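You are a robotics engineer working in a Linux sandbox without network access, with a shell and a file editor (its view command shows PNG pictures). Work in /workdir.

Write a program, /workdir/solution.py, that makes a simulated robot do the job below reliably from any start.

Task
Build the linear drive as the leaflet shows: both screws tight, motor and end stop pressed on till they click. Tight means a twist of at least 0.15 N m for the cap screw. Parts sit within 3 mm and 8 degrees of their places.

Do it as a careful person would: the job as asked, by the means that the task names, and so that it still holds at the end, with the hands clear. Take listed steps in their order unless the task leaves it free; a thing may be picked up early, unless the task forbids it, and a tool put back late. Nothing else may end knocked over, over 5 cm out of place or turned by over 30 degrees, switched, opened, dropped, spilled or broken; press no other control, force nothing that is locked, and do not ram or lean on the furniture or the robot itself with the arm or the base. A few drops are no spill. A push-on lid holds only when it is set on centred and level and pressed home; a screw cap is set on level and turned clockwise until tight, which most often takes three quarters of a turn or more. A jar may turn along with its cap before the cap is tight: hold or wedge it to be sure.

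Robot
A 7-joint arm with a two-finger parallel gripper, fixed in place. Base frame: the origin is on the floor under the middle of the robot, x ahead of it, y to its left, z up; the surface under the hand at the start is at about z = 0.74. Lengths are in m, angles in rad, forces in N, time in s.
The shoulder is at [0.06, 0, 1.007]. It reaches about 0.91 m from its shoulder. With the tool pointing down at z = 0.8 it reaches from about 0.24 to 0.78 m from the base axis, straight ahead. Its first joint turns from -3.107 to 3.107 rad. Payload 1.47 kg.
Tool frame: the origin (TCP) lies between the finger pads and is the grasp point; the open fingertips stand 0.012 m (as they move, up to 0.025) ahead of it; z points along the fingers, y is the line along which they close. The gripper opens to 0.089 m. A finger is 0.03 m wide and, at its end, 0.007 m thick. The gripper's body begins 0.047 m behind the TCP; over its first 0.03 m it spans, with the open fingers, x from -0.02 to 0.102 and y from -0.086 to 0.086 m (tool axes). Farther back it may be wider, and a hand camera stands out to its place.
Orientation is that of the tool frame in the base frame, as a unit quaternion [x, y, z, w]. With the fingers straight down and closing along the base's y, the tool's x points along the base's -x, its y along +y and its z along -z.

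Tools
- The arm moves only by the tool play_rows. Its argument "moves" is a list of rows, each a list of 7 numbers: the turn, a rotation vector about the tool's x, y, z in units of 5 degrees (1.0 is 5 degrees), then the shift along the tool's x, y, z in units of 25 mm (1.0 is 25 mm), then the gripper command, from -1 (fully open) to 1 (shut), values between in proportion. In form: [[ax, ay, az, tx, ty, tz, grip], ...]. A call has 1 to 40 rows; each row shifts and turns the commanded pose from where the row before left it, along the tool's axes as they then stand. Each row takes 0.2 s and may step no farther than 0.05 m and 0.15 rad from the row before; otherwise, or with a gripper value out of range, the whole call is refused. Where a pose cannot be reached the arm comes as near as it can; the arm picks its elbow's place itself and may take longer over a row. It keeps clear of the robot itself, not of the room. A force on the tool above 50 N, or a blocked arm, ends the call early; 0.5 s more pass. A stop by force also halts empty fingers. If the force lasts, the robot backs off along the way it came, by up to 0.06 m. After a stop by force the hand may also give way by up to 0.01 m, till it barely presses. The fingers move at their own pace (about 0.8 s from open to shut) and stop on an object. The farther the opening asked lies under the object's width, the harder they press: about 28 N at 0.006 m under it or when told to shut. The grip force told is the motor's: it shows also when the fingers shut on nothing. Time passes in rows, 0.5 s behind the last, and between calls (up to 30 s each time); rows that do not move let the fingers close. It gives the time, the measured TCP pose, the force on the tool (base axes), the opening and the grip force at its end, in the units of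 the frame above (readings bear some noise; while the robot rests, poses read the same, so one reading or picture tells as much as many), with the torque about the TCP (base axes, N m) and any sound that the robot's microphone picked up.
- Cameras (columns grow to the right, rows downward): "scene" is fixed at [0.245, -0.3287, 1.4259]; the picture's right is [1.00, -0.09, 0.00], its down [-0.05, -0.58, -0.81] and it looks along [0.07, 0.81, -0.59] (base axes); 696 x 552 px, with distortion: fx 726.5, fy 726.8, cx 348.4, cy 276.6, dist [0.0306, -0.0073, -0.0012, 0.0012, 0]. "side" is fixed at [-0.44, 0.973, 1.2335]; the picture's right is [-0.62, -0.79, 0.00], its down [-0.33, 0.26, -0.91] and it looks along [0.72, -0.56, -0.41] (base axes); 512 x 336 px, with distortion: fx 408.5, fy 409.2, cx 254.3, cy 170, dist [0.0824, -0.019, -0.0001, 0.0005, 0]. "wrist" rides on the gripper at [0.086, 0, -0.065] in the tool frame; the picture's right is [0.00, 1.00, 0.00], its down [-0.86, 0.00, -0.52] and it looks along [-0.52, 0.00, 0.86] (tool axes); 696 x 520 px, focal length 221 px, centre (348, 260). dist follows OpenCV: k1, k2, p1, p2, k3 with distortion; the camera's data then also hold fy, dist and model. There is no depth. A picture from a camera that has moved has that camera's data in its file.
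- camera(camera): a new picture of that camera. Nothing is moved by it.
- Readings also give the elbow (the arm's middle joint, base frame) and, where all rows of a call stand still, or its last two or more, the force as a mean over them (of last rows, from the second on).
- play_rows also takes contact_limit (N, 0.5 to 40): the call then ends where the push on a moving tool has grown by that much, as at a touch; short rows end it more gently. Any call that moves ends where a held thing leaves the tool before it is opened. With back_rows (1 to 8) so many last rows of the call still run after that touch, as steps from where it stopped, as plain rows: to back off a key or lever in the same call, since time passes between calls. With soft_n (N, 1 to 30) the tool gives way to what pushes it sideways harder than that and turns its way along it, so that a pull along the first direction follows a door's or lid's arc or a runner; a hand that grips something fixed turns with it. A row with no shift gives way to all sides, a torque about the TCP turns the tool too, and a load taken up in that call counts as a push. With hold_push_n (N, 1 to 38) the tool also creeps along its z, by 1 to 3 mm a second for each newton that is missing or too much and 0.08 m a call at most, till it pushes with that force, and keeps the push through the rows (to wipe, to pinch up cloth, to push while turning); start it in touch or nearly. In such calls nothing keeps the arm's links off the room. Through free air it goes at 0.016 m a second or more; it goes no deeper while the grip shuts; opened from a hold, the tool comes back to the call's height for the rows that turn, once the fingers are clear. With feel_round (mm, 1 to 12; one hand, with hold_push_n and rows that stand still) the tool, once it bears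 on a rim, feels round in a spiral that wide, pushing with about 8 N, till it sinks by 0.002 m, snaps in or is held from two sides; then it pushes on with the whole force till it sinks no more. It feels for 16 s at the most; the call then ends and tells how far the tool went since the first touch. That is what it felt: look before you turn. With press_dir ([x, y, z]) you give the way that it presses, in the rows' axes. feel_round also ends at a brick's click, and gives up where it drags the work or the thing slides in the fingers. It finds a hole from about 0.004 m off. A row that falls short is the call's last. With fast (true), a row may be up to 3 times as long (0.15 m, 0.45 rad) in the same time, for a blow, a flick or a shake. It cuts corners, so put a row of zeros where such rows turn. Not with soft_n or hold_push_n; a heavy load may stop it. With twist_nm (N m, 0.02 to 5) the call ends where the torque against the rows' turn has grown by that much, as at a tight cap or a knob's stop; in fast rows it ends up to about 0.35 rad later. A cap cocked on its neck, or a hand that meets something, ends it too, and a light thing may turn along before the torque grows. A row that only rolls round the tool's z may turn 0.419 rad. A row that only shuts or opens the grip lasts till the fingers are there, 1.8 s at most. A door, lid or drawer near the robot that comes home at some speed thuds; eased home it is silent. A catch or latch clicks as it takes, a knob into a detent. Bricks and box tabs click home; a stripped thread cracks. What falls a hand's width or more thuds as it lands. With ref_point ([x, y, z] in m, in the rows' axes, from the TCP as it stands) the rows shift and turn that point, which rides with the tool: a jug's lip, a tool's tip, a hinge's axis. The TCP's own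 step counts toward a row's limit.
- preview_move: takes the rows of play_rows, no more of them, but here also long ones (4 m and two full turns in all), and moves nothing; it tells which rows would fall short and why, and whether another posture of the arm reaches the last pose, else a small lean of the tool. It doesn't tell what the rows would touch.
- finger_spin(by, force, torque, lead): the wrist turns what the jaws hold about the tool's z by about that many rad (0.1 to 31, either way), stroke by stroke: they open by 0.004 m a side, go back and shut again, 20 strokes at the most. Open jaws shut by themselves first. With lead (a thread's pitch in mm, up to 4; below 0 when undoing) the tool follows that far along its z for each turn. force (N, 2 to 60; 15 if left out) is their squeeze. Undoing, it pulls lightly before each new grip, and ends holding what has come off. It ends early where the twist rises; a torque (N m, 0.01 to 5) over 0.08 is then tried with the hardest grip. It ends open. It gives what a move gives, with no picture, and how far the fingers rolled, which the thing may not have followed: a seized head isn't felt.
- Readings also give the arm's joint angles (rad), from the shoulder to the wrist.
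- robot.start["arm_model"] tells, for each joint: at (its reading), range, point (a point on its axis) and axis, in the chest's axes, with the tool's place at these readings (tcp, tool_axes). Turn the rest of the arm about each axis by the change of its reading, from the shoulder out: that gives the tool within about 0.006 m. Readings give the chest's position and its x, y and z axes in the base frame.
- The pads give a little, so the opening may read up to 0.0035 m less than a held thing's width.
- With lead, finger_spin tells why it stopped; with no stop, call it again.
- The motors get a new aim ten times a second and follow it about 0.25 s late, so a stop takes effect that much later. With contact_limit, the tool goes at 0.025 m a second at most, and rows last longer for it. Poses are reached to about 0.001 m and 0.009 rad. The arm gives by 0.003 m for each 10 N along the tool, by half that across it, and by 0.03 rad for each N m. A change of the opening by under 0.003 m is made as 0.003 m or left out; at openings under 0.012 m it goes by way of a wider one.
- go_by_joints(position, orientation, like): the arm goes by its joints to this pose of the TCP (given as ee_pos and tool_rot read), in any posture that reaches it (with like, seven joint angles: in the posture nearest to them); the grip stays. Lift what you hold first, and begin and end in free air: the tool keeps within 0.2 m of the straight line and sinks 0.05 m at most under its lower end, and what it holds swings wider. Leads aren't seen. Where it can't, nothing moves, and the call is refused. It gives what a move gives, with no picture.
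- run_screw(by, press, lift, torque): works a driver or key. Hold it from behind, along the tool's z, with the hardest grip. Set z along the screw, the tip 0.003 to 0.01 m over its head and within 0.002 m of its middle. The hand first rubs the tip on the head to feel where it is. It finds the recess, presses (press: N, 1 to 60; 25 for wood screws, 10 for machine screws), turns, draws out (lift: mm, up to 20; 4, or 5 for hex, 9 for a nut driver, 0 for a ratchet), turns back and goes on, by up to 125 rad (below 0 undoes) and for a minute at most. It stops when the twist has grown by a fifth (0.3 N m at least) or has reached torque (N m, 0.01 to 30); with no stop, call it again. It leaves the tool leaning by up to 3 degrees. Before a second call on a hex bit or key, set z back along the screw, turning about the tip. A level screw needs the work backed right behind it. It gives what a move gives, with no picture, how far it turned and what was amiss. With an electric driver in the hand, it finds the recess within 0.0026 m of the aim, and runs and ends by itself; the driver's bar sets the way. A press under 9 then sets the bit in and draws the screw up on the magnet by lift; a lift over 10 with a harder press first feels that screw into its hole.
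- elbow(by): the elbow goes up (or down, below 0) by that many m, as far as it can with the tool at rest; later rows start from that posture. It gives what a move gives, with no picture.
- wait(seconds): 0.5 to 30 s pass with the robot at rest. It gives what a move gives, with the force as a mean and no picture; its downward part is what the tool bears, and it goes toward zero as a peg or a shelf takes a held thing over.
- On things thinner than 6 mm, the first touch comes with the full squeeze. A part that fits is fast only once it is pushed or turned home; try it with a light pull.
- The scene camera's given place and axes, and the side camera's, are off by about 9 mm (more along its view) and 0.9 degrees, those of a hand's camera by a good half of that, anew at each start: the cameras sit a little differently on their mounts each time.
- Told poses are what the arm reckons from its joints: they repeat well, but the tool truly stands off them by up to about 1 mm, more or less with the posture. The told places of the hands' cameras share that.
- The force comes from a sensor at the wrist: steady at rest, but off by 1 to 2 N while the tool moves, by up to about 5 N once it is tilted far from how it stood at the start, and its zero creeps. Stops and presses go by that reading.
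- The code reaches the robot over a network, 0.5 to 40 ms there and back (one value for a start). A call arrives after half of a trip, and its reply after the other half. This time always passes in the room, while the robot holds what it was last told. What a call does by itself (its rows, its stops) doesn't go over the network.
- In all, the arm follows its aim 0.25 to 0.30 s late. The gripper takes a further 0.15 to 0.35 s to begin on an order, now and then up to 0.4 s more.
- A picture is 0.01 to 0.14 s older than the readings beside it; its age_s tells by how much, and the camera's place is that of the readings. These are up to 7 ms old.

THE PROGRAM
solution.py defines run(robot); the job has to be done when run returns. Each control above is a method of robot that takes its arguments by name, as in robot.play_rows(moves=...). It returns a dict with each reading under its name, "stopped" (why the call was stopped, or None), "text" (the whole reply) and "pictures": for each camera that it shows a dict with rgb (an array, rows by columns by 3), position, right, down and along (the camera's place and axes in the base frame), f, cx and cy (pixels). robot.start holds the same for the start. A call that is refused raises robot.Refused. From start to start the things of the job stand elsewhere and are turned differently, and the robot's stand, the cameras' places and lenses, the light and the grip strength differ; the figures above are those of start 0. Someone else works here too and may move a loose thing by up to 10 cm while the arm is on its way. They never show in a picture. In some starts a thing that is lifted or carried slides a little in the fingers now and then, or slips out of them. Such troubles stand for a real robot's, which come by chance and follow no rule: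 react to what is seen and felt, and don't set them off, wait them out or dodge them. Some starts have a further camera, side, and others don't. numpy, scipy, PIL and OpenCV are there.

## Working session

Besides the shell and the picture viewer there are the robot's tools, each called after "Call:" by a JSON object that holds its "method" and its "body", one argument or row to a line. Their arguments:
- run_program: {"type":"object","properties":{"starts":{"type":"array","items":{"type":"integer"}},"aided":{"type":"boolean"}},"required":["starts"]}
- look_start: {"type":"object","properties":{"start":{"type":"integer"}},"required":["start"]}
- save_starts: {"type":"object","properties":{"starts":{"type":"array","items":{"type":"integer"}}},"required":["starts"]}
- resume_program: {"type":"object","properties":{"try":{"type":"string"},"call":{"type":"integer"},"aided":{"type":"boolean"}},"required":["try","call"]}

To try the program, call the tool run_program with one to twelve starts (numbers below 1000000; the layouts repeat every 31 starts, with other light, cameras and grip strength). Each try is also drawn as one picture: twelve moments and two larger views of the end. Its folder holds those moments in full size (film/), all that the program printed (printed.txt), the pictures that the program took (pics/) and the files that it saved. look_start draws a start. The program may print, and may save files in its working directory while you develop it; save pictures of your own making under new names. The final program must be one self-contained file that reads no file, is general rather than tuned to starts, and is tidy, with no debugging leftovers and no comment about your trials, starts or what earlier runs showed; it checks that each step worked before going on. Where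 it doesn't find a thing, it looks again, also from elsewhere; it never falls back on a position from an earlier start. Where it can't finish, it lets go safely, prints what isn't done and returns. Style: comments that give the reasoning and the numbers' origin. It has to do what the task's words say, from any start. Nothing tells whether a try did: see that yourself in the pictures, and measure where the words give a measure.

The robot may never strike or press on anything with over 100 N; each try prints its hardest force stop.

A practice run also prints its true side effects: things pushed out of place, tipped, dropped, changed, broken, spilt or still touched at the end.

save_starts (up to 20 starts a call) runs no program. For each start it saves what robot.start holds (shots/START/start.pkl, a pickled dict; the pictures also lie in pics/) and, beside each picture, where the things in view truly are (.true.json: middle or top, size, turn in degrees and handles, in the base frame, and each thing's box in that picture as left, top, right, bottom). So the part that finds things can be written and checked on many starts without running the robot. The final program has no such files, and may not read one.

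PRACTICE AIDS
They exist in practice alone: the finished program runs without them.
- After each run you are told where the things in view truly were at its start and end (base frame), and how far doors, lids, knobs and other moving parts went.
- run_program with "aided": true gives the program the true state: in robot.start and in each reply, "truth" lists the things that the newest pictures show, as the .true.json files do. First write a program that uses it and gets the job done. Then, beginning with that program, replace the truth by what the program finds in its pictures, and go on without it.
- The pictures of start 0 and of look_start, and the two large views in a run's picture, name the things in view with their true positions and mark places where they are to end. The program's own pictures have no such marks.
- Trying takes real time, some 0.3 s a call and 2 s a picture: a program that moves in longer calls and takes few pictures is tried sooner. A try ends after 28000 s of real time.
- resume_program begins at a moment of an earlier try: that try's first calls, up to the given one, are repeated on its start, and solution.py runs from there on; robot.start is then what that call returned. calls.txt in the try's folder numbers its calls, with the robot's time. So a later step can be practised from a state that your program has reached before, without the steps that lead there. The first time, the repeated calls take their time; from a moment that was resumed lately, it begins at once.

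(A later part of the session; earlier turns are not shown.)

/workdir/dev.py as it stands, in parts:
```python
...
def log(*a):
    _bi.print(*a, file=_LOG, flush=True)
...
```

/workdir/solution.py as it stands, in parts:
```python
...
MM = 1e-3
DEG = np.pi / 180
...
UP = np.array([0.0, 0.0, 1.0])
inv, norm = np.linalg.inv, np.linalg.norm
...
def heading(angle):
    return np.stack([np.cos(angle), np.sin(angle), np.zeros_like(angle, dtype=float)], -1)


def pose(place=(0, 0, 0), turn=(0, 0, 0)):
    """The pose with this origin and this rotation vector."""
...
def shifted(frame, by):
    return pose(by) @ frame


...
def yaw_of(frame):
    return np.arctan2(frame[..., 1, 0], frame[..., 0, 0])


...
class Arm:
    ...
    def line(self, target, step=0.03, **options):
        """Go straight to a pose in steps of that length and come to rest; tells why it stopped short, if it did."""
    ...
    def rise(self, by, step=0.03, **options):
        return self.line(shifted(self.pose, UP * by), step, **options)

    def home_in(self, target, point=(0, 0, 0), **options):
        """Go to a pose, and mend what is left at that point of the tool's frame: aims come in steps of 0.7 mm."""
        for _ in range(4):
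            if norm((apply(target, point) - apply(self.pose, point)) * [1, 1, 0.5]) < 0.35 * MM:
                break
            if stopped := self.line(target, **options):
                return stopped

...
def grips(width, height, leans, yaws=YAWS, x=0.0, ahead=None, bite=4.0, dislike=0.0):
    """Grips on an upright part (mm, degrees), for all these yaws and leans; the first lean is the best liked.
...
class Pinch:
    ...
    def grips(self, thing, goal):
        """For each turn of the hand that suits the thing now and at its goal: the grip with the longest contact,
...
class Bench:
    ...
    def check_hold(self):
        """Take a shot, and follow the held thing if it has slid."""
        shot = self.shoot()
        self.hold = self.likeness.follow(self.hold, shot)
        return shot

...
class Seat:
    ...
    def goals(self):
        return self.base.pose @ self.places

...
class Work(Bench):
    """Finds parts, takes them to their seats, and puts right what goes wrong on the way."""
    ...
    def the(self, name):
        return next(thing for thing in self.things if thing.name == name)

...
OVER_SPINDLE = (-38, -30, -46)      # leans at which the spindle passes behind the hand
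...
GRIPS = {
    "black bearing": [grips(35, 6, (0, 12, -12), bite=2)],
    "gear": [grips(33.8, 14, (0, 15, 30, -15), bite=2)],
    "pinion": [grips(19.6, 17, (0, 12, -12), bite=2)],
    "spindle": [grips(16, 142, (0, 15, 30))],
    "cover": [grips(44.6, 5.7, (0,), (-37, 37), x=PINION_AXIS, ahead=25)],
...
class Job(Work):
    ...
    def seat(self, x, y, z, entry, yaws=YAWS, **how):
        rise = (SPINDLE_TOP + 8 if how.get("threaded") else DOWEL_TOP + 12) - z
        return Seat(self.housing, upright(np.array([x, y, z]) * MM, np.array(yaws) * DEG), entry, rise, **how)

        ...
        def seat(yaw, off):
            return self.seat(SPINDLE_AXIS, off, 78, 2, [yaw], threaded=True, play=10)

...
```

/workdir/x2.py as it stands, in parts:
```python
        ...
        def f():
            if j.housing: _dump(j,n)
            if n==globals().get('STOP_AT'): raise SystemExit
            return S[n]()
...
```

```bash
cd /workdir; cat src/g_job.py; cat dev.py x2.py stop.py skip.py build.py
```

```text
# ---------------------------------------------------------------- the job

OVER_SPINDLE = (-38, -30, -46)      # leans at which the spindle passes behind the hand
# How each part is held to build it in; a second entry is a second choice.
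GRIPS = {
    "black bearing": [grips(35, 6, (0, 12, -12), bite=2)],
    "gear": [grips(33.8, 14, (0, 15, 30, -15), bite=2)],
    "pinion": [grips(19.6, 17, (0, 12, -12), bite=2)],
    "spindle": [grips(16, 142, (0, 15, 30))],
    "cover": [grips(44.6, 5.7, (0,), (-37, 37), x=PINION_AXIS, ahead=25)],
    "screw": [grips(13, 13.8, (0, 15, 30, -15), bite=2)],
    "key": [grips(18, 86, (0,), (0, 180))],
    "orange bearing": [grips(42, 4.5, OVER_SPINDLE, bite=2)],
    "ring": [grips(46, 1.5, OVER_SPINDLE)],
    "far half nut": [grips(30, 3, OVER_SPINDLE, (180,), ahead=9),
                     grips(29, 3, OVER_SPINDLE, (162, 198), ahead=9, dislike=1.5)],
    "near half nut": [grips(30, 3, OVER_SPINDLE, (0,), ahead=20),
                      grips(29, 3, OVER_SPINDLE, (-18, 18), ahead=20, dislike=1.5)],
    "carriage": [grips(40, 22.5, OVER_SPINDLE, bite=2)],
    "motor": [grips(37.2, 50, (0, -15, -30, 15))],
    "end stop": [grips(26, 5, (0, 15, 30, -15, -30))],
}
# Plain and big parts are looked for first, so that their colours can't be taken for another part's.
LOOSE = ("cover", "gear", "motor", "ring", "carriage", "pinion", "end stop", "orange bearing", "black bearing",
         "half nut", "half nut", "screw", "screw")
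SPINDLE_TOP, DOWEL_TOP = 192, 55                    # mm over the bench
STROKE = 306 * DEG                                  # five flats of the key and its play; the wrist has 350 degrees
TORQUE = 0.3                                        # N m: twice what the task calls tight


class Job(Work):
    """The steps of the leaflet. Seats are in the housing's frame: x toward the pinion, z from the bench."""

    def seat(self, x, y, z, entry, yaws=YAWS, **how):
        rise = (SPINDLE_TOP + 8 if how.get("threaded") else DOWEL_TOP + 12) - z
        return Seat(self.housing, upright(np.array([x, y, z]) * MM, np.array(yaws) * DEG), entry, rise, **how)

    def build_in(self, name, *place, **how):
        return self.install(name, self.seat(*place, **how), GRIPS[name])

    # -- finding everything

    def find_housing(self):
        """The housing and a shot from over it. The leaflet can look much like it, so two shots have to agree."""
        pictures, shoulder = self.robot.start["pictures"], self.arm.pivots[0]
        bearing = self.arm.bearing(self.arm.pose[:3, 3])
        sweep = (shoulder + 0.42 * heading(bearing + turn) for turn in itertools.cycle((0, 0.6, -0.6, 1.2, -1.2)))

        def matches(shots):
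            return Search("housing in its nest", shots, [], shoulder, 0.8).roughly() if shots else []

        first = (matches([self.shoot(pictures["wrist"])])
                 + matches([Shot(pictures["scene"], camera_pose(pictures["scene"]), np.eye(4))]))
        place = max((guess.middle for _, guess in first), default=None,
                    key=lambda place: sum(score ** 2 for score, other in first if norm(other.middle - place) < 0.04))
        for _ in range(10):
            place = next(sweep) if place is None else place
            shots = self.high_view(place, 0, 25)
            found = next((guess for score, guess in matches(shots) if score > 0.9), None)
            if found and norm(found.middle - place) < 0.07:
                return Thing("housing", found.pose), shots
            place = found and found.middle
        raise Stuck("the housing is nowhere to be seen")

    def survey(self):
        self.arm.grip(0)
        housing, shots = self.find_housing()
        self.housing = self.guide = housing
        shots += self.look_round()
        self.mount = calibrate(housing, shots, [], 0.016)
        self.top = bench_top(shots, housing.middle)
        self.built = [self.add(housing, True)]
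        self.add(Thing("nest", housing.pose), True)
        facing = [upright((0, 0, 0), yaw_of(housing.pose) + turn * DEG) for turn in range(-30, 31, 6)]
        for score, leaflet in Search("leaflet", shots, self.things, apply(housing.pose, (0, 0.3, 0)), 0.3).roughly(facing)[:1]:
            if score > 0.7:
                self.add(leaflet, True)
        for name in ("key", "spindle"):
            stand, _, floor, _ = SOCKETS[name]
            stand = self.add(self.locate(stand, shots), True)
            self.add(Thing(name, shifted(stand.pose, UP * floor * MM)))
        self.floor = TABLE + 0.06                   # about as high as the motor, till all parts are known
        for name in LOOSE:
            self.add(self.locate(name, shots))
        self.floor = TABLE
        # Near and slanted shots tell a shift of the camera from a turn of it.
        close = self.views(apply(housing.pose, (0, 0, 0.046)), 0.15, 6, (5, 35, -25))
        self.mount = calibrate(housing, close + shots, self.others(housing), 3 * MM)
        for thing in self.others(housing):
            if thing.name in LOOSE or "stand" in thing.name:
                settle(thing, close + shots, self.others(thing), 2 * MM)

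    def locate(self, name, shots):
        centre = self.housing.middle
        found = (self.seek(name, shots, centre, 0.6, (0, 80) if name == "screw" else (0,))
                 or self.seek(name, self.look_round(0.06), centre, 0.8))
        if not found:
            raise Stuck(f"the {name} is nowhere to be seen")
        return found

    # -- the steps

    def gears(self):
        gear = self.build_in("gear", SPINDLE_AXIS, 0, 22, 3)
        self.measure_gear(gear, 2)
        # A gap of the pinion must meet the gear's nearest tooth; the gear has twice as many.
        local = inv(self.housing.pose) @ gear.pose
        tooth = wrap(yaw_of(local), np.pi / 14) + local[1, 3] / 0.035
        self.build_in("pinion", PINION_AXIS, 0, 22, 12, (np.arange(14) + 0.5) * 360 / 14 - 2 * tooth / DEG, twist=5)

    def measure_gear(self, gear, count):
        """The gear lies loose in its pocket till the spindle is in."""
        shots = self.views(gear.middle, 0.14, count, (20, 5), skip=[gear])
        self.align(shots)
        settle(gear, shots, self.others(gear), 3 * MM)
        return shots

    def spindle(self):
        gear = self.the("gear")
        shots = self.measure_gear(gear, 3)
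        hub = Thing("gear hub", gear.pose)
        settle(hub, shots, self.others(gear), MM, spin=True)
        flats = yaw_of(inv(self.housing.pose) @ hub.pose) / DEG
        self.build_in("spindle", SPINDLE_AXIS, 0, 12, 34, flats + np.arange(0, 360, 60), twist=6)
        self.measure_spindle()

    def measure_spindle(self):
        """Till the upper bearing is in, the spindle leans by a degree or so about its foot."""
        spindle = self.the("spindle")
        shots = self.views(apply(spindle.pose, (0, 0, 0.15)), 0.2, 2, (5, 20), skip=[spindle])
        self.align(shots)
        seen, foot = Thing("spindle", spindle.pose), spindle.pose[:3, 3]
        fit(seen, shots, self.others(spindle), 4 * MM, free=(1, 1, 0, 1, 1, 0))
        spindle.pose = pose(foot, np.cross(UP, unit(apply(seen.pose, (0, 0, 0.18)) - foot)))

    def cover(self):
        self.guide = self.build_in("cover", 0, 0, 46.7, 8, [0], threaded=True)

    def screws(self):
        loose = [thing for thing in self.built if thing.name == "screw"]

        def tighten_all():
            while loose:
                self.tighten(loose[0])
                loose.pop(0)

        # The key goes back as it stood, not turned by half.
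        stand, _, floor, depth = SOCKETS["key"]
        self.install("key", Seat(self.the(stand), pose([[0, 0, floor * MM]]), depth, play=10), GRIPS["key"], tighten_all)
        self.measure_spindle()

    def tighten(self, screw):
        """Run a screw down with the held key, in strokes of the wrist. It goes down by 7 mm, 1.25 mm for each turn.

        A key that rests on the head drags a loose screw along, and drops 4.5 mm into it when the flats meet. The
        push is light: rubbing it about, as run_screw does, would swing this long key in the fingers.
        """
        arm, home = self.arm, self.housing.pose[2, 3] + 0.060
        head = apply(screw.pose, (0, 0, 0.021))
        start = tool_pose((0, 0, 0), arm.bearing(head) + STROKE / 2)

        def tip():
            return apply(arm.pose, self.hold[:3, 3])

        def over(place):
            return shifted(start, place - apply(start, self.hold[:3, 3]))

        def roll(angle, rows, **options):
            return arm.play([[0, 0, angle / rows / (5 * DEG), 0, 0, 0]] * rows + [np.zeros(6)],
                            ref_point=self.hold[:3, 3].tolist(), **options)

        def turn(angle, rows):
            return "torque" in (roll(angle, rows, hold_push_n=5, twist_nm=TORQUE) or "")

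        self.travel(over(head + UP * 0.025), self.rate(over(head)[None], arm.width, 0.03)[1][0])
        self.hints = [shifted(arm.pose @ self.hold, -UP * 0.028)]
        self.align([self.check_hold()])
        head = aim = apply(screw.pose, (0, 0, 0.021))
        last, misses = np.inf, 0
        for _ in range(30):                         # seven strokes do it if the key is in for all of them
            self.expect(arm.home_in(over(aim + UP * 3 * MM + NUDGES[misses % len(NUDGES)]), self.hold[:3, 3],
                                    contact_limit=8))
            arm.rise(-0.02, 2 * MM, contact_limit=3)
            touched = tip()
            # Near home it turns slowly, as a stop takes effect late. The hand then springs back: try the twist again.
            stopped = turn(STROKE, 27 if min(last, touched[2]) < home + 1.5 * MM else 13) and turn(0.36, 12)
            ended = tip()
            roll(-3 * DEG, 1)                       # the key sticks as long as it bears on the flats
            arm.rise(head[2] + 3 * MM - ended[2], 4 * MM)
            self.check_hold()
            if stopped and ended[2] < home - MM and norm((ended - head)[:2]) < 4 * MM:
                screw.pose = shifted(screw.pose, UP * (home - head[2]))
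                return
            misses, last = misses + (ended[2] > last - 0.3 * MM), ended[2]
            if touched[2] - 3 * MM > last > home - 6.5 * MM and norm((ended - head)[:2]) < 3 * MM:     # it dropped in
                aim, misses = np.r_[ended[:2], head[2]], 0
            roll(wrap(-yaw_of(inv(start) @ arm.pose) + STROKE / 2) - STROKE / 2, 14)
        raise Stuck("a screw is not tight")

    def half_nuts(self):
        """Each is set on the ring a little off the thread, where the fingers have room; then both are squeezed on."""
        sides, nuts = {90: (4, "far half nut"), -90: (-2, "near half nut")}, {}

        def seat(yaw, off):
            return self.seat(SPINDLE_AXIS, off, 78, 2, [yaw], threaded=True, play=10)

        def attempt():
            for yaw, (off, grip) in sides.items():
                if yaw not in nuts:
                    nuts[yaw] = self.install("half nut", seat(yaw, off), GRIPS[grip])
            shut, shots = self.squeeze(list(nuts.values()))
            for yaw, nut in list(nuts.items()):
                if shut:
                    nut.pose = seat(yaw, 0).goals[0]
                elif not self.inspect(nut, seat(yaw, sides[yaw][0]), shots):
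                    nut.fixed = False
                    self.built.remove(nuts.pop(yaw))
            return shut

        self.persist(attempt, 4)

    def squeeze(self, nuts):
        """Close the fingers round both half nuts; tells whether these then measure their 30 mm, and gives shots."""
        arm, centre = self.arm, self.seat(SPINDLE_AXIS, 0, 78, 2, [0]).goals[0]
        tools = centre @ grips(30, 2, OVER_SPINDLE, (0, 180, 15, -15, 165, 195)).tools
        cost, joints = self.rate(tools, 0.052, 0.12, nuts)
        if np.isinf(cost).all():
            self.clear_way(nuts[0], [Grips(0.052 - SLACK, tools, 0)], 0.12)
            raise Trouble("the hand had no room at the half nuts")
        best = np.argmin(cost + np.repeat([0, 1], [6, 12]))
        arm.grip(0.052)
        self.travel(shifted(tools[best], UP * 0.12), joints[best])
        self.expect(arm.home_in(shifted(tools[best], UP * 0.12)))
        shut = False
        if not arm.line(tools[best], 5 * MM, contact_limit=4):
            for _ in range(3):                      # as they close on the thread they may turn: turn them back
                for opening in (0.038, 0.032, 0.024):
                    arm.grip(opening)
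                shut = 0.027 < arm.width < 0.031
                turn = np.clip(seam(self.shoot(), centre), -0.2, 0.2) if shut else 0
                if abs(turn) > 3 * DEG:
                    arm.line(centre @ upright((0, 0, 0), -turn) @ inv(centre) @ arm.pose, contact_limit=12)
                arm.grip(0.04)
                if abs(turn) <= 3 * DEG or arm.line(tools[best], contact_limit=4):
                    break
        shots = [self.shoot()]
        arm.rise(0.12, 5 * MM, contact_limit=8)
        return shut, shots + [self.shoot()]

    def press_on(self, name, seat, force):
        """Set a part on and press it till its catch is heard: in the fingers, and if they slide, with their tips."""
        arm = self.arm

        def press(force):
            for push in (force, force + 6):
                if "snap" not in arm.heard:
                    arm.play([np.zeros(6)] * 15, hold_push_n=push)
            arm.play([np.zeros(6)] * 10, hold_push_n=1)
            return "snap" in arm.heard

        def with_tips():
            top = apply(part.pose, (0, 0, part.shape.high[2])) + UP * seat.short
            tools = tool_pose(top + UP * (fingertip(0) + 0.015), YAWS * DEG)
            cost, joints = self.rate(tools, MM, 0.02)
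            if np.isinf(cost).all():
                raise Stuck(f"the {name} has not clicked")
            arm.grip(0)
            self.travel(tools[np.argmin(cost)], joints[np.argmin(cost)])
            arm.rise(-0.017 - seat.short, 2 * MM, contact_limit=4)
            clicked = press(30)
            arm.rise(0.04)
            if not clicked:
                raise Trouble(f"the {name} has not clicked")
            return True

        arm.heard = ""
        part = self.install(name, seat, GRIPS[name], finish=lambda: press(force))
        if "snap" not in arm.heard:
            self.persist(with_tips, 3)

    def steps(self):
        on_spindle = functools.partial(self.build_in, threaded=True)
        return {
            "finding the parts": self.survey,
            "the black bearing": lambda: self.build_in("black bearing", SPINDLE_AXIS, 0, 11, 5),
            "the gears": self.gears,
            "the spindle": self.spindle,
            "the cover": self.cover,
            "setting in the screws": lambda: [self.build_in("screw", *hole, 46, 6) for hole in SCREW_HOLES],
            "tightening the screws": self.screws,
            "the orange bearing": lambda: on_spindle("orange bearing", SPINDLE_AXIS, 0, 56, 17, short=3),
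            "the ring": lambda: on_spindle("ring", SPINDLE_AXIS, 0, 68, 5, push=10),
            "the half nuts": self.half_nuts,
            "the carriage": lambda: on_spindle("carriage", SPINDLE_AXIS, 0, 78, 26, (0, 180)),
            "the motor": lambda: self.press_on("motor", self.seat(PINION_AXIS, 0, 37, 15, short=1), 25),
            "the end stop": lambda: self.press_on(
                "end stop", self.seat(SPINDLE_AXIS, 0, 179, 13, short=10, threaded=True), 20),
        }

    def give_up(self):
        """Set down what the hand holds, if need be just where it is, and draw the hand up."""
        with contextlib.suppress(Trouble, Stuck):
            if self.arm.laden:
                self.put_aside()
        with contextlib.suppress(Trouble):
            if self.arm.laden:
                self.arm.rise(TABLE - self.lowest(self.arm.pose), 8 * MM, contact_limit=4)
        if self.held:
            self.let_go()
        self.arm.rise(max(1.0 - self.arm.pose[2, 3], 0.0), 0.01, contact_limit=10)


def run(robot):
    job = Job(robot)
    steps = job.steps()
    for name, step in list(steps.items()):
        try:
            step()
        except (Trouble, Stuck, robot.Refused) as reason:
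            job.give_up()
            print(f"Stopped: {reason}. Not done: {', '.join(steps)}.")
            return
        del steps[name]
    print("The linear drive is built.")
# ---- dev wrapper (appended by build.py)
import os as _os, pickle as _pk, time as _tm, builtins as _bi
_LOG = open('log.txt', 'w') if 'runs' in _os.getcwd() else None
np.set_printoptions(precision=4, suppress=True, linewidth=200)
def log(*a):
    _bi.print(*a, file=_LOG, flush=True)
class Rec:
    def __init__(s, r):
        s.r = r; s.start = r.start; s.Refused = r.Refused; s.n = 0; s.last = r.start; s.f = open('rec.pkl', 'wb'); s.tag = ''; s.truth = {}
        _pk.dump(dict(n=0, name='start', kw={}, out={k: v for k, v in r.start.items() if k != 'pictures'}), s.f)
    def __getattr__(s, name):
        def call(**kw):
            t = _tm.time()
            try: out = getattr(s.r, name)(**kw)
            except s.r.Refused as e:
                log('   !! REFUSED', name, np.round(kw.get('position', 0), 3), np.round(kw.get('like', 0), 2), 'from', s.last['joint angles'], str(e)[:300])
                if globals().get('STOP_REFUSED'): raise SystemExit
                raise
            s.n += 1
            o = {k: v for k, v in out.items() if k != 'pictures'}
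            o['pictures'] = {c: {k: v for k, v in p.items() if k != 'rgb'} for c, p in (out.get('pictures') or {}).items()}
            if name == 'camera': s.seen = out.get('truth')
            else: s.last = o; o.pop('truth', None)
            _pk.dump(dict(n=s.n, name=name, kw=kw, out=o, real=_tm.time() - t, tag=s.tag, last=s.last), s.f); s.f.flush()
            return out
        return call
# ---- dev logging
import traceback as _tb
_N={'small black ball bearing':'black bearing','white gear wheel':'gear','brass pinion':'pinion','short threaded spindle':'spindle','blue housing cover':'cover','large orange ball bearing':'orange bearing','red buffer ring':'ring','bronze half nut':'half nut','green nut carriage':'carriage','cap screw':'screw','yellow end stop':'end stop','black motor':'motor','gear housing':'housing','tee handled hex key':'key'}
def _err(job,name,where,t=None):
    seen=getattr(job.robot,'seen',None) or []
    c=[t for t in seen if _N.get(t['name'])==name]
    if not c: return '(unseen)'
    sh=SHAPES[name];m=apply(where,{'housing':(0,0,.0299)}.get(name,sh.middle))
    t=min(c,key=lambda t:norm(t['centre']-m));d=(m-t['centre'])*1e3
    dy=np.degrees(wrap(yaw_of(where)-np.radians(t['yaw']),sh.period)) if sh.period else 0
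    return '(%.1f %.1f %.1f|%.0f tilt %.0f/%s)'%(*d,dy,np.degrees(tilt_of(where)),t.get('tilt'))
def _T(job): return '%d %.0fs'%(job.robot.n,job.robot.last['time_s'])
def _wrap(cls,name,after=None,before=None):
    f=getattr(cls,name)
    def g(s,*a,**k):
        if before: before(s,*a,**k)
        try: r=f(s,*a,**k)
        except (Trouble,Stuck) as e:
            if not getattr(e,'logged',0): log('   !!',_T(s) if hasattr(s,'robot') else '',name,repr(e));e.logged=1
            raise
        if after: after(s,r,*a,**k)
        return r
    setattr(cls,name,g)
_fit0=fit;_lastfit=[0,0]
def fit(*a,**k):
    r=_fit0(*a,**k);_lastfit[:]=r;return r
_settle0=settle;_lastsettle=[0]
def settle(*a,**k):
    _lastsettle[0]=_settle0(*a,**k);return _lastsettle[0]
_wrap(Search,'roughly',lambda s,r,*a:s.radius<.5 or not r or r[0][0]<SURE and 1 and log('   rough',s.name,[(round(float(a),2),t.middle.round(3).tolist()) for a,t in r[:3]]))
_wrap(Search,'closely',lambda s,r,*a:log('   closely',s.name,'%.2f'%r[0],r[1].middle))
def _b_install(s,name,*a,**k): s.robot.tag=name;log(_T(s),'INSTALL',name)
_wrap(Work,'install',before=_b_install)
def _lean(w): return np.degrees(np.arcsin(w[2,0]))
def _b_pick(s,t,way):
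    w=t.pose@way.tool;log(' ',_T(s),'pick',t.name,t.middle,'w %.0f lean %.0f cost %.1f'%(way.width*1e3,_lean(w),way.cost))
_wrap(Bench,'pick',lambda s,r,t,*a,**k:log('   picked w %.4f F %.0f err'%(s.arm.width,s.arm.reply['finger_force']),_err(s,t.name,t.pose),'share %.2f'%_lastsettle[0]),_b_pick)
def _b_ch(s): s._h=s.hold
def _a_ch(s,r):
    d=s.hold@inv(s._h);log('   ',_T(s),'hold err',_err(s,s.held.name,s.arm.pose@s.hold),'' if np.allclose(d,np.eye(4)) else 'SLID %s %.1f'%((s.hold-s._h)[:3,3]*1e3,turn_of(d)[1]/DEG))
_wrap(Bench,'check_hold',_a_ch,_b_ch)
_wrap(Work,'insert',lambda s,r,seat,p:log('   ',_T(s),'inserted h %.1f'%(1e3*((s.arm.pose@s.hold)[2,3]-seat.goals[p,2,3])),'lean %.0f'%_lean(s.arm.pose),'guide',_err(s,s.guide.name,s.guide.pose)))
def _b_la(s,t): log('  ',_T(s),'LOOK AGAIN',t.name,t.middle,'lastfit %.2f %d'%tuple(_lastfit),_err(s,t.name,t.pose))
_wrap(Work,'look_again',lambda s,r,t:log('  ',_T(s),'found',t.name,t.middle,_err(s,t.name,t.pose)),_b_la)
_wrap(Work,'inspect',lambda s,r,t,seat,*a:log('    inspect',r,'%.2f'%_lastfit[0],'seat',_err(s,t.name,seat.goals[np.argmin(abs(yaw_of(inv(seat.goals)@t.pose)))])))
_wrap(Job,'measure_gear',lambda s,r,g,*a:log('    gear',_err(s,'gear',g.pose)))
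_wrap(Job,'measure_spindle',lambda s,r:log('    spindle',_err(s,'spindle',s.the('spindle').pose)))
_wrap(Work,'shift',before=lambda s,t,*a:log('  SHIFT',t.name))
_wrap(Work,'clear_way',before=lambda s,t,*a:log('  CLEAR WAY',t.name))
_wrap(Work,'put_aside',before=lambda s:log('  PUT ASIDE',s.held.name))
_wrap(Job,'press_on',lambda s,r,*a:log('    click',s.arm.heard.split()))
_seam0=seam
def seam(*a):
    r=_seam0(*a);log('    seam %.1f'%(r/DEG),[t['yaw'] for t in _R[0].seen or [] if 'half' in t['name']],'housing %.0f'%(yaw_of(a[1])/DEG));return r
_R=[0]
_wrap(Job,'squeeze',lambda s,r,*a:log('    squeeze',r[0]))
_wrap(Job,'tighten',lambda s,r,t:log('   ',_T(s),'tight',_err(s,'screw',t.pose)))
_wrap(Bench,'travel');_wrap(Work,'place');_wrap(Work,'persist')
_play0=Arm.play
def _play(s,rows,**o):
    if 'twist_nm' not in o: return _play0(s,rows,**o)
    a=s.pose;r=_play0(s,rows,**o);t=o['ref_point']
    log('      stroke',s.robot.n,len(rows),'from',(apply(a,t)*1e3).round(1),'to',(apply(s.pose,t)*1e3).round(1),'yaw %.0f'%(yaw_of(inv(a)@s.pose)/DEG),'T',s.reply['ft_torque'][2],s.reply.get('heard') or '',(r or '')[:40]);return r
Arm.play=_play
_note0=Arm.note
def _note(s,reply):
    if 'turned' in reply: log('      screw:',reply['stopped'],'turned %.1f z %.4f w %.4f'%(reply['turned'] or 0,reply['ee_pos'][2],reply['gripper_width']))
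    return _note0(s,reply)
Arm.note=_note
def _a_survey(s,r):
    log(_T(s),'surveyed; mount',(inv(s.told_mount)@s.mount)[:3,3]*1e3,turn_of(inv(s.told_mount)@s.mount)/DEG)
    s.robot.seen=list(s.robot.all.values())
    log('   ',*[t.name[:4]+_err(s,t.name,t.pose).split('|')[0] for t in s.things if t.name in _N.values()])
_wrap(Job,'survey',_a_survey)
_shoot0=Bench.shoot
def _shoot(s,picture=None):
    n=len(s.strayed);r=_shoot0(s,picture)
    for t in getattr(s.robot,'seen',None) or []: s.robot.all[(t['name'],tuple(t['centre']))]=t
    for t in s.strayed[n:]: log('    STRAYED',t.name,_err(s,t.name,t.pose))
    return r
Bench.shoot=_shoot
if globals().get('SKIP_TIGHTEN'): Job.tighten=lambda s,screw:None
import glob as _gl
def _dump(j,step):
    ix=lambda t:j.things.index(t) if t in j.things else None
    st=dict(step=step,n=j.robot.n,time=j.robot.last['time_s'],ee=list(j.robot.last['ee_pos']),things=[(t.name,t.pose,t.fixed,t.checked) for t in j.things],housing=ix(j.housing),guide=ix(j.guide),built=[ix(t) for t in j.built],
        strayed=[ix(t) for t in j.strayed],plain={k:getattr(j,k) for k in('mount','told_mount','top','floor')},arm={k:getattr(j.arm,k) for k in('opening',)},start={k:v for k,v in j.robot.start.items() if k in('arm_model','chest position')},last=j.robot.last)
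    _pk.dump(st,open('state_%d.pkl'%j.robot.n,'wb'));log('STEP',j.robot.n,step)
def _find_state(r):
    if not r.start['time_s']: return None
    for f in sorted(_gl.glob('/workdir/runs/*/state_*.pkl'),reverse=True):
        st=_pk.load(open(f,'rb'))
        if abs(st['time']-r.start['time_s'])<(3 if globals().get('LOOSE_MATCH') else 1.0) and norm(np.array(st['ee'])-r.start['ee_pos'])<4e-4 and f.split('/')[-2].split('start')[1].split('_')[0]==_os.getcwd().split('start')[1].split('_')[0]: log('resumed',f);return st
    raise SystemExit('no state %s %s'%(r.start['time_s'],r.start['ee_pos']))
_init0=Job.__init__
def _init(j,r):
    j.st=st=_find_state(r)
    if st:
        r.n=st['n'];r.start={**st['last'],**st['start'],**r.start};r.last=r.start
        if 'wrist' not in (r.start.get('pictures') or {}): r.start['pictures']={'wrist':dict(position=[0,0,0],right=[1,0,0],down=[0,1,0],along=[0,0,1])}
    _init0(j,r)
    if st:
        j.things=[]
        for n,p,f,c in st['things']: j.add(Thing(n,p),f).checked=c
        j.housing,j.guide=j.things[st['housing']],j.things[st['guide']];j.built=[j.things[i] for i in st['built']];j.strayed=[j.things[i] for i in st['strayed']]
        j.__dict__.update(st['plain']);j.arm.__dict__.update(st['arm'])
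Job.__init__=_init
_steps0=Job.steps
def _steps(j):
    out={};S=_steps0(j);names=list(S)
    def mk(n):
        def f():
            if j.housing: _dump(j,n)
            if n==globals().get('STOP_AT'): raise SystemExit
            return S[n]()
        return f
    return {n:mk(n) for n in names[names.index(j.st['step']) if j.st else 0:]}
Job.steps=_steps
_run0=run
def run(robot):
    r=_R[0]=Rec(robot);r.all={};r.seen=None
    try: _run0(r)
    except SystemExit as e: print('exit',e)
    except Exception: log(_tb.format_exc());print(_tb.format_exc()[-300:])
    import resource
    log('END',r.n,r.last['time_s'],'cpu %.0f'%_tm.process_time(),'MB',resource.getrusage(0).ru_maxrss//1024)
STOP_AT='the orange bearing'
SKIP_TIGHTEN=True
import sys,glob
src=''.join(open(f).read() for f in sorted(glob.glob('/workdir/src/*.py')))
open('/workdir/sol.py','w').write(src)
extra=''.join(open('/workdir/'+f).read() for f in sys.argv[1:])
open('/workdir/solution.py','w').write(src+('\n\n'+extra if extra else ''))
```

```bash
cd /workdir; cat xk.py | head -40; for f in runs/02[2-9]*/log.txt; do awk -v F=$f '/INSTALL orange/{p=1} /INSTALL ring/{p=0} p&&/picked|hold err|inserted/{s=s" | "$0} END{if(s)print F, s}' $f | sed 's/  */ /g' | cut -c1-330; done
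```

```text
def _tr(s,tag,screw):
    shot=s.shoot();T=s.robot.seen
    k=[t for t in T if 'key' in t['name']][0];sc=min([t for t in T if 'cap screw' in t['name']],key=lambda t:norm(t['centre']-screw.middle))
    a=s.arm
    log(tag,s.robot.n,'tip-head',(apply(a.pose,s.hold[:3,3])-apply(screw.pose,(0,0,.021)))*1e3,'key in hand',apply(inv(a.pose),k['centre'])*1e3,'tilt',k['tilt'],'kyaw',k['yaw'],'scr',sc['centre'],sc['yaw'],'rel %.0f'%wrap(k['yaw']-sc['yaw'],60),'F',a.force.round(1),'T',np.round(a.reply['ft_torque'],3),'j7 %.2f'%a.joints[6])
    return shot
def _tighten(s,screw):
    arm=s.arm;head=apply(screw.pose,(0,0,.021));tip=s.hold[:3,3]
    log('hold',s.hold,'head',head)
    yaw=arm.bearing(head)+2.4
    tool=tool_pose((0,0,0),yaw)
    at=lambda p,t=tool:shifted(t,p-apply(t,tip))
    cost,joints=s.rate(at(head+UP*.006)[None],arm.width,.03);log(cost,joints)
    s.travel(at(head+UP*.03),joints[0]);_tr(s,'high',screw)
    arm.home_in(at(head+UP*.012),tip);_tr(s,'12',screw)
    arm.home_in(at(head+UP*.004),tip);_tr(s,'4',screw)
    for off in [(0,0),(1,0),(-1,0),(0,1),(0,-1),(2,0),(-2,0),(0,2),(0,-2),(4,0)]:
        arm.home_in(at(head+UP*.003+np.r_[off,0]*MM),tip)
        r=arm.rise(-.010,2*MM,contact_limit=3);_tr(s,'touch %s %s'%(off,r),screw)
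        arm.rise(head[2]+.003-apply(arm.pose,tip)[2])
    for k in range(3):
        arm.home_in(at(head+UP*.003),tip)
        r=arm.rise(-.016,2*MM,contact_limit=3);_tr(s,'touch %s'%r,screw)
        for i in range(5):
            r=arm.play([[0,0,4,0,0,0]]*3+[np.zeros(6)],hold_push_n=5,twist_nm=.3);_tr(s,'  turn %s'%r,screw)
        arm.rise(head[2]+.003-apply(arm.pose,tip)[2]);_tr(s,'lifted',screw)
        arm.play([[0,0,-4,0,0,0]]*15)
    raise SystemExit
Job.tighten=_tighten
runs/022_start2/log.txt | picked w 0.0420 err (0.8 0.2 -0.0|0 tilt 0) seen share 0.72 n 195 | 380 534s inserted h 6.1 [-0.6 -0.8 2.5]
runs/023_start17/log.txt | picked w 0.0421 err (-0.1 -0.4 0.0|0 tilt 0) seen share 0.57 n 197 | 373 534s inserted h 5.6 [-0.3 0. 2.4]
runs/023_start18/log.txt | picked w 0.0420 err (-0.4 0.3 -0.0|0 tilt 0) seen share 0.66 n 196 | 493 671s inserted h 4.9 [ 0.7 -0.3 -0.7]
runs/023_start9/log.txt | picked w 0.0417 err (-0.1 0.2 -0.0|0 tilt 0) seen share 0.68 n 197 | 359 514s inserted h 5.5 [-2.2 -0.7 2.6]
runs/025_start0/log.txt | picked w 0.0418 F 28 err (0.9 -0.5 0.0|0 tilt 0/0) share 0.58 | 379 501s hold err (0.3 -0.8 0.3|0 tilt 0/0) | 387 515s inserted h 4.9 lean -38 guide (0.4 0.2 -0.6|0 tilt 0/0)
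runs/026_start13/log.txt | picked w 0.0419 F 28 err (1.3 -0.3 0.0|0 tilt 0/0) share 0.58 | 420 924s hold err (1.1 -0.5 -0.5|0 tilt 0/0) | 430 941s inserted h 2.4 lean -38 guide (0.7 -0.2 -0.6|0 tilt 0/0)
runs/026_start3/log.txt | picked w 0.0417 F 28 err (0.2 0.2 0.0|0 tilt 0/0) share 0.56 | 835 1932s hold err (-0.5 0.3 -0.4|0 tilt 0/0) | 842 1946s inserted h 2.8 lean -38 guide (-0.6 0.3 -0.6|-0 tilt 0/0)
runs/028_start65/log.txt | picked w 0.0415 F 27 err (0.4 -0.5 0.0|0 tilt 0/0) share 0.61 | picked w 0.0415 F 26 err (-2.0 0.8 0.0|0 tilt 0/0) share 0.65 | 1288 2127s hold err (-1.5 0.8 -0.9|0 tilt 0/0) | 1298 2143s inserted h 6.1 lean -46 guide (0.2 -0.5 -0.6|-0 tilt 0/0)
runs/028_start69/log.txt | picked w 0.0415 F 22 err (-0.6 0.2 -0.0|0 tilt 0/0) share 0.53 | 771 2345s hold err (-0.5 -0.1 -0.2|0 tilt 0/0) | 777 2357s inserted h 2.1 lean -38 guide (-0.9 -0.4 -0.6|0 tilt 0/0)
runs/028_start75/log.txt | picked w 0.0420 F 27 err (-0.5 2.1 0.0|0 tilt 0/0) share 0.59 | 599 1384s hold err (-2.3 1.9 0.3|0 tilt 0/0) | 605 1394s hold err (-3.1 2.3 0.2|0 tilt 7/5) SLID [ 1.6749 0. -1.485 ] 6.4 | 612 1400s hold err (-2.8 1.9 -7.6|0 tilt 3/13) SLID [6.3024 0. 4.5741] 3.6 | 616 1404s hold err (-2.6 2.0 -8.5|0 ti
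```

```bash
cd /workdir; cat > xo.py <<'EOF'
_insert0=Work.insert
def _tro(s,tag,goal):
    a=s.arm;f=a.force.copy();tq=np.array(a.reply['ft_torque'])
    s.check_hold();T=s.robot.seen
    b=[t for t in T if 'orange' in t['name']][0];sp=[t for t in T if 'spindle' in t['name'] and 'thread' in t['name']]
    log(tag,s.robot.n,'est',((a.pose@s.hold)[:3,3]-goal[:3,3])*1e3,'true',(np.array(b['centre'])-UP*.006-goal[:3,3])*1e3,'tilt',b['tilt'],'sp',[( (np.array(t['centre'])-goal[:3,3]).round(4).tolist(),t['tilt']) for t in sp],'F',f.round(1),'T',tq.round(3))
def _insert(s,seat,place):
    if s.held.name!='orange bearing': return _insert0(s,seat,place)
    arm=s.arm;goal=seat.goals[place];sp=s.the('spindle').pose
    def tool(h,off=np.zeros(3)):
        return shifted(goal,UP*h+off+sp[:3,2]*[1,1,0]*(goal[2,3]+h-sp[2,3]))@inv(s.hold)
    h=(arm.pose@s.hold)[2,3]-goal[2,3]
    arm.home_in(tool(h),s.hold[:3,3]);_tro(s,'top',goal)
    log(arm.line(tool(.021),5*MM,contact_limit=4));arm.home_in(tool(.021),s.hold[:3,3],contact_limit=6);_tro(s,'slow',goal)
    y=yaw_of(arm.pose);log('yaw',y/DEG)
    for r in (1,2,3):
        for d in range(4):
            off=heading(y+d*np.pi/2)*r*MM
            arm.home_in(tool(.021,off),s.hold[:3,3],contact_limit=6);_tro(s,'  over %d %d'%(r,d),goal)
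            st=arm.rise(-.011,1*MM,contact_limit=3);_tro(s,'down %d %d %s'%(r,d,bool(st)),goal)
            arm.rise(.021-((arm.pose@s.hold)[2,3]-goal[2,3]),3*MM)
    _tro(s,'end',goal)
    return _insert0(s,seat,place)
Work.insert=_insert
STOP_AT='the ring'
if '96' in _os.getcwd().split('start')[1]: GRIPS["orange bearing"]=[grips(42,3,OVER_SPINDLE,bite=0.7)]
EOF
python build.py dev.py x2.py xo.py; python -c "import ast;ast.parse(open('solution.py').read())"
```

```text
(no output)
```

Call:
{"method": "resume_program", "body": {
  "try": "032_start96",
  "call": 541,
  "aided": true
}}

```text
start 96: the program ran to its end; ended at 914 s after 118 calls; force stops 0; side effects: none; picture: runs/033_start96/film.png
truly, at the start (base frame, m): small black ball bearing middle [0.425, 0.203, 0.745], turned -124.0 degrees; white gear wheel middle [0.121, 0.593, 0.751], turned 140.0 degrees; brass pinion middle [0.239, 0.476, 0.752], turned 145.0 degrees; short threaded spindle middle [0.566, 0.339, 0.835], turned -45.0 degrees; blue housing cover middle [0.331, 0.612, 0.748], turned 142.0 degrees; large orange ball bearing middle [0.171, 0.434, 0.746], turned 8.0 degrees; red buffer ring middle [0.126, 0.377, 0.745], turned 35.0 degrees; bronze half nut middle [0.318, 0.287, 0.753], turned -129.0 degrees; bronze half nut middle [0.289, 0.387, 0.753], turned 108.0 degrees; green nut carriage middle [0.242, 0.335, 0.757], turned -127.0 degrees; cap screw middle [0.329, 0.164, 0.75], turned 169.0 degrees; cap screw middle [0.452, 0.051, 0.75], turned -74.0 degrees; yellow end stop middle [0.416, 0.291, 0.749], turned 150.0 degrees; black motor middle [0.449, 0.131, 0.778], turned -40.0 degrees
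truly, at the end (base frame, m): brass pinion middle [0.433, 0.386, 0.774], turned 147.0 degrees; short threaded spindle middle [0.397, 0.424, 0.842], turned -58.0 degrees; blue housing cover middle [0.41, 0.41, 0.795], turned -45.0 degrees; large orange ball bearing middle [0.396, 0.424, 0.802], turned -37.0 degrees; red buffer ring middle [0.126, 0.377, 0.745], turned 35.0 degrees; bronze half nut middle [0.318, 0.287, 0.753], turned -129.0 degrees; bronze half nut middle [0.289, 0.387, 0.753], turned 108.0 degrees; green nut carriage middle [0.242, 0.335, 0.757], turned -127.0 degrees; cap screw middle [0.344, 0.425, 0.789], turned -123.0 degrees; cap screw middle [0.477, 0.395, 0.789], turned -49.0 degrees; yellow end stop middle [0.416, 0.291, 0.749], turned 150.0 degrees; black motor middle [0.449, 0.131, 0.778], turned -40.0 degrees; gear housing middle [0.41, 0.41, 0.77], turned -45.0 degrees; tee handled hex key middle [0.564, 0.206, 0.798], turned -45.0 degrees; leaflet middle [0.56, 0.653, 0.873], turned -46.0 degrees
exit
```

Call:
{"method": "resume_program", "body": {
  "try": "030_start93",
  "call": 410,
  "aided": true
}}

```text
start 93: the program ran to its end; ended at 1038 s after 318 calls; force stops 0; side effects: none; picture: runs/034_start93/film.png
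truly, at the start (base frame, m): small black ball bearing middle [0.001, 0.637, 0.745], turned -68.0 degrees; white gear wheel middle [0.156, 0.513, 0.751], turned -1.0 degrees; brass pinion middle [0.182, 0.39, 0.752], turned -76.0 degrees; short threaded spindle middle [0.495, 0.41, 0.835], turned -45.0 degrees; blue housing cover middle [0.13, 0.697, 0.748], turned -103.0 degrees; large orange ball bearing middle [0.077, 0.569, 0.746], turned -134.0 degrees; red buffer ring middle [0.274, 0.251, 0.745], turned 35.0 degrees; bronze half nut middle [0.097, 0.397, 0.753], turned 125.0 degrees; bronze half nut middle [0.269, 0.409, 0.753], turned -129.0 degrees; green nut carriage middle [0.576, 0.434, 0.757], turned -151.0 degrees; cap screw middle [0.384, 0.613, 0.75], turned 138.0 degrees; cap screw middle [0.509, 0.488, 0.75], turned -147.0 degrees; yellow end stop middle [0.641, 0.4, 0.749], turned -142.0 degrees; black motor middle [0.448, 0.499, 0.778], turned 179.0 degrees; tee handled hex key middle [0.495, 0.276, 0.798], turned -45.0 degrees; gear housing middle [0.339, 0.481, 0.77], turned -45.0 degrees
truly, at the end (base frame, m): small black ball bearing middle [0.325, 0.495, 0.757], turned -83.0 degrees; white gear wheel middle [0.325, 0.495, 0.774], turned -10.0 degrees; brass pinion middle [0.363, 0.458, 0.774], turned -71.0 degrees; short threaded spindle middle [0.326, 0.496, 0.841], turned -10.0 degrees; blue housing cover middle [0.34, 0.482, 0.795], turned -45.0 degrees; large orange ball bearing middle [0.325, 0.496, 0.806], turned -162.0 degrees; red buffer ring middle [0.274, 0.251, 0.745], turned 35.0 degrees; bronze half nut middle [0.097, 0.397, 0.753], turned 125.0 degrees; bronze half nut middle [0.269, 0.409, 0.753], turned -129.0 degrees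; green nut carriage middle [0.576, 0.434, 0.757], turned -151.0 degrees; cap screw middle [0.273, 0.495, 0.789], turned 111.0 degrees; cap screw middle [0.407, 0.466, 0.789], turned -155.0 degrees; yellow end stop middle [0.641, 0.4, 0.749], turned -142.0 degrees; black motor middle [0.448, 0.499, 0.778], turned 179.0 degrees; gear housing middle [0.34, 0.481, 0.77], turned -45.0 degrees; tee handled hex key middle [0.494, 0.276, 0.798], turned -45.0 degrees
exit
```

```bash
cd /workdir; cut -c1-230 runs/033_start96/log.txt | sed 's/  */ /g'| grep -v '  over\|hold err  ' | grep -v '^ over' | grep -v 'hold err' ; echo; cut -c1-200 runs/034_start93/log.txt | sed 's/  */ /g' | grep -v '^ over' | grep -v 'hold err'
```

```text
resumed /workdir/runs/032_start96/state_541.pkl
STEP 541 the orange bearing
541 779s INSTALL orange bearing
 541 779s pick orange bearing [0.1721 0.435 0.746 ] w 42 lean -38 cost 0.3
 picked w 0.0416 F 24 err (0.5 3.2 -0.0|0 tilt 0/0) share 0.49
top 563 est [ -3.2045 -1.0391 143.6917] true [ -6.3093 -2.5257 144. ] tilt 0 sp [([-0.0013, -0.0005, 0.046], 1)] F [ 0.2 -0.4 -0.3] T [-0.03 -0.01 0.03]
None
slow 565 est [-0.9777 -0.6244 20.9053] true [-3.3093 -2.5257 21. ] tilt 0 sp [([-0.0023, -0.0005, 0.046], 2)] F [0.7 0.1 0.1] T [-0.04 -0.05 0.05]
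yaw 0.906222696096767
down 1 0 False 571 est [ 0.3973 -0.8665 10.7909] true [-2.3093 -2.5257 11. ] tilt 0 sp [([-0.0033, -0.0035, 0.046], 3)] F [ 0.7 0.5 -0.1] T [-0.02 -0.03 0.04]
down 1 1 True 579 est [-0.4493 0.2485 17.5855] true [-3.3093 -1.5257 17. ] tilt 0 sp [([-0.0033, -0.0015, 0.046], 2)] F [0.7 0.3 0.3] T [-0.02 -0.07 0.04]
down 1 2 True 585 est [-2.155 -0.5033 17.885 ] true [-4.3093 -2.5257 18. ] tilt 0 sp [([-0.0063, -0.0025, 0.046], 4)] F [ 1.2 0.1 -0.2] T [-0.04 -0.05 0.05]
down 1 3 False 590 est [-0.9684 -0.7949 10.3086] true [-3.3093 -2.5257 10. ] tilt 0 sp [([-0.0053, -0.0035, 0.046], 4)] F [1.1 0.4 0.4] T [-0.03 -0.06 0.05]
down 2 0 False 598 est [ 1.1976 -0.925 10.7119] true [-1.3093 -2.5257 11. ] tilt 0 sp [([-0.0013, -0.0035, 0.046], 2)] F [0.2 0.7 0.1] T [ 0. -0.03 0.03]
down 2 1 False 606 est [-1.4688 1.7112 10.7136] true [-4.3093 0.4743 11. ] tilt 0 sp [([-0.0053, 0.0005, 0.046], 4)] F [ 1.1 -0.3 -0.3] T [-0.04 -0.04 0.04]
down 2 2 True 613 est [-2.1678 -0.8618 17.6872] true [-4.3093 -2.5257 18. ] tilt 0 sp [([-0.0063, -0.0025, 0.046], 4)] F [ 1.1 0.3 -0.8] T [-0.02 -0.05 0.04]
down 2 3 False 618 est [-0.1631 -2.0326 10.2874] true [-3.3093 -3.5257 10. ] tilt 0 sp [([-0.0043, -0.0045, 0.046], 4)] F [0.6 0.6 0.1] T [-0.02 -0.06 0.05]
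down 3 0 False 626 est [1.3848 0.0691 9.8132] true [-1.3093 -1.5257 10. ] tilt 0 sp [([-0.0013, -0.0015, 0.046], 1)] F [ 0.4 0.5 -0.2] T [-0.02 -0.02 0.05]
down 3 1 False 631 est [-0.5188 2.1424 10.0821] true [-3.3093 0.4743 10. ] tilt 0 sp [([-0.0043, 0.0005, 0.046], 3)] F [ 1. -0.4 -0.1] T [-0.06 -0.07 0.05]
down 3 2 True 639 est [-3.4426 -1.2162 19.4751] true [-6.3093 -2.5257 20. ] tilt 1 sp [([-0.0063, -0.0025, 0.046], 4)] F [1.7 0.3 0.2] T [-0.04 -0.04 0.05]
down 3 3 True 644 est [-0.6211 -2.755 18.0041] true [-3.3093 -4.5257 18. ] tilt 0 sp [([-0.0043, -0.0055, 0.046], 4)] F [0.7 0.8 1.1] T [ 0. -0.05 0.03]
end 646 est [-1.3306 -3.5887 21.4045] true [-4.3093 -5.5257 21. ] tilt 0 sp [([-0.0033, -0.0045, 0.046], 3)] F [ 0.6 0.3 -0.6] T [-0.05 -0.01 0.05]
 655 906s inserted h 4.2 lean -38 guide (0.5 0.4 -0.6|0 tilt 0/0)
 inspect True 0.68 seat (-0.1 1.7 0.0|0 tilt 0/0)
STEP 659 the ring
END 659 914.5 cpu 10 MB 231

resumed /workdir/runs/030_start93/state_410.pkl
STEP 410 tightening the screws
410 566s INSTALL key
 410 566s pick key [0.4935 0.2753 0.798 ] w 18 lean 0 cost 0.0
 picked w 0.0178 F 28 err (-0.8 -0.4 -0.0|-0 tilt 0/0) share 0.83
 stroke 434 14 from [405.8 467.6 807.6] to [406.8 466.1 801.9] yaw -54 T -0.01 
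 stroke 441 14 from [406.2 466.6 805.3] to [406.5 466. 800.6] yaw -54 T 0.0 
 stroke 451 28 from [406.4 466.1 801.1] to [406.4 466. 799.7] yaw -54 T -0.01 
 stroke 461 28 from [406.2 466.1 799.6] to [406.8 466.1 798.7] yaw -54 T 0.0 
 stroke 468 28 from [406. 466.3 798.8] to [406.7 466.1 797.8] yaw -54 T 0.0 
 stroke 475 28 from [406. 466.1 797.6] to [406.5 465.8 796.6] yaw -54 T 0.0 
 stroke 485 28 from [406.6 465.9 796.6] to [406.7 466.2 795.6] yaw -54 T 0.0 
 stroke 495 28 from [406.2 466.1 795.8] to [406.6 466.6 795.3] yaw 122 T -0.01 stopped in row 12: the torque grew by th
 stroke 496 13 from [406.6 466.6 795.3] to [406.5 466.7 795.3] yaw 6 T 0.01 stopped in row 6: the torque grew by the
 499 717s tight (-1.5 1.1 0.5|0 tilt 0/0)
 stroke 512 14 from [272.6 495.1 806.7] to [273.2 494.9 801.8] yaw -54 T 0.0 
 stroke 521 14 from [272.5 495.1 801.7] to [273. 495.1 800.7] yaw -54 T 0.0 
 stroke 531 28 from [272.8 495.3 803.8] to [273.2 495. 799.6] yaw -54 T 0.0 
 stroke 540 28 from [272.4 495. 799.6] to [273.2 495. 798.6] yaw -54 T 0.0 
 stroke 550 28 from [272.9 495.1 798.7] to [273.1 495.2 797.5] yaw -54 T 0.0 
 stroke 558 28 from [272.8 495. 801. ] to [273.2 495. 796.5] yaw -54 T -0.02 
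 stroke 568 28 from [272.6 494.7 799.4] to [273.2 494.9 795.3] yaw -54 T 0.0 
 stroke 577 28 from [272.7 495. 795.3] to [272.7 495.7 794.9] yaw 109 T -0.02 stopped in row 11: the torque grew by th
 stroke 578 13 from [272.7 495.7 794.9] to [272.7 495.5 795.1] yaw 5 T 0.01 stopped in row 5: the torque grew by the
 581 861s tight (-0.8 -0.7 0.5|0 tilt 0/0)
 594 882s inserted h 0.1 lean -0 guide (-1.1 -0.8 -0.6|0 tilt 0/0)
 inspect True 0.86 seat (-0.6 -0.4 -0.0|-0 tilt 0/0)
 spindle (-0.6 -0.5 1.0|0 tilt 0/0)
STEP 604 the orange bearing
604 893s INSTALL orange bearing
 604 893s pick orange bearing [0.0764 0.5682 0.746 ] w 42 lean -38 cost 0.3
 picked w 0.0420 F 27 err (0.5 0.5 0.0|0 tilt 0/0) share 0.61
top 629 est [ -0.2244 -0.3855 143.6046] true [ 0.0895 -0.0327 144. ] tilt 0 sp [([0.0001, 0.001, 0.045], 0)] F [-0.4 0.4 -0.5] T [-0.03 -0.06 0.01]
None
slow 635 est [-1.202 0.3532 21.0017] true [-0.9105 -0.0327 21. ] tilt 0 sp [([0.0001, 0.001, 0.045], 0)] F [-0.3 0.4 -0.5] T [-0.03 -0.06 0.01]
yaw 0.2309739234604137
down 1 0 False 640 est [ 0.2823 0.0766 10.1039] true [ 0.0895 -0.0327 10. ] tilt 0 sp [([0.0001, -0.0, 0.045], 0)] F [-0.6 0.5 -0.4] T [-0.01 -0.12 0. ]
down 1 1 False 648 est [-0.099 0.6482 10.0331] true [ 0.0895 0.9673 10. ] tilt 1 sp [([0.0001, 0.001, 0.045], 0)] F [-0.3 0.2 -0.2] T [-0.03 -0.1 0. ]
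down 1 2 False 653 est [-0.8505 -0.1061 10.223 ] true [-0.9105 -0.0327 10. ] tilt 0 sp [([-0.0009, -0.0, 0.045], 1)] F [ 0. 1. -0.4] T [-0.01 -0.15 0. ]
down 1 3 False 661 est [-0.5381 -0.4764 10.6367] true [ 0.0895 -0.0327 11. ] tilt 0 sp [([-0.0009, -0.0, 0.045], 1)] F [0.1 1.1 0. ] T [ 0.01 -0.11 -0.01]
down 2 0 False 666 est [ 0.8708 -0.0102 10.4198] true [ 1.0895 -0.0327 10. ] tilt 0 sp [([0.0011, -0.0, 0.045], 1)] F [-1.1 0.9 -0.6] T [-0.02 -0.09 0. ]
down 2 1 True 674 est [ 0.006 1.1465 16.0457] true [ 0.0895 0.9673 16. ] tilt 1 sp [([0.0001, 0.001, 0.045], 1)] F [-0.1 -0.6 -0.5] T [-0.03 -0.1 -0.01]
down 2 2 True 680 est [-1.5535 -0.3391 17.3394] true [-1.9105 -0.0327 17. ] tilt 0 sp [([-0.0009, -0.0, 0.045], 1)] F [ 0. 0.8 -0.3] T [-0.02 -0.12 0. ]
down 2 3 False 688 est [ 0.276 -1.6549 9.9899] true [ 0.0895 -2.0327 10. ] tilt 0 sp [([0.0001, -0.002, 0.046], 2)] F [-0.8 1.2 -0.4] T [ 0. -0.14 0. ]
down 3 0 True 696 est [ 2.3531 0.1884 15.9225] true [ 2.0895 -0.0327 16. ] tilt 2 sp [([0.0021, -0.0, 0.046], 2)] F [-1.2 0.1 -0.5] T [-0.04 -0.08 0.01]
down 3 1 True 704 est [-0.1288 1.8603 16.8664] true [ 0.0895 1.9673 17. ] tilt 2 sp [([-0.0009, 0.002, 0.046], 2)] F [-0.4 -0.5 -0.6] T [-0.05 -0.12 0. ]
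down 3 2 True 712 est [-3.4023 0.2749 17.016 ] true [-2.9105 -0.0327 17. ] tilt 4 sp [([-0.0019, 0.001, 0.046], 2)] F [ 0.1 0.3 -0.2] T [-0.03 -0.1 0. ]
down 3 3 False 720 est [ 1.776 -3.0549 10.9218] true [ 0.0895 -3.0327 11. ] tilt 4 sp [([0.0011, -0.004, 0.046], 3)] F [-1.4 1.8 1.3] T [ 0.02 -0.07 0. ]
end 722 est [ 1.7067 -3.5187 20.6189] true [ 0.0895 -3.0327 20. ] tilt 4 sp [([-0.0009, -0.002, 0.046], 1)] F [-0.8 0.3 -0.4] T [ 0. -0.08 -0.02]
 724 1030s inserted h 4.4 lean -43 guide (-0.9 -1.0 -0.6|0 tilt 0/0)
 inspect True 0.49 seat (0.2 -0.4 -4.0|0 tilt 0/3)
STEP 728 the ring
END 728 1038.2 cpu 23 MB 231
```

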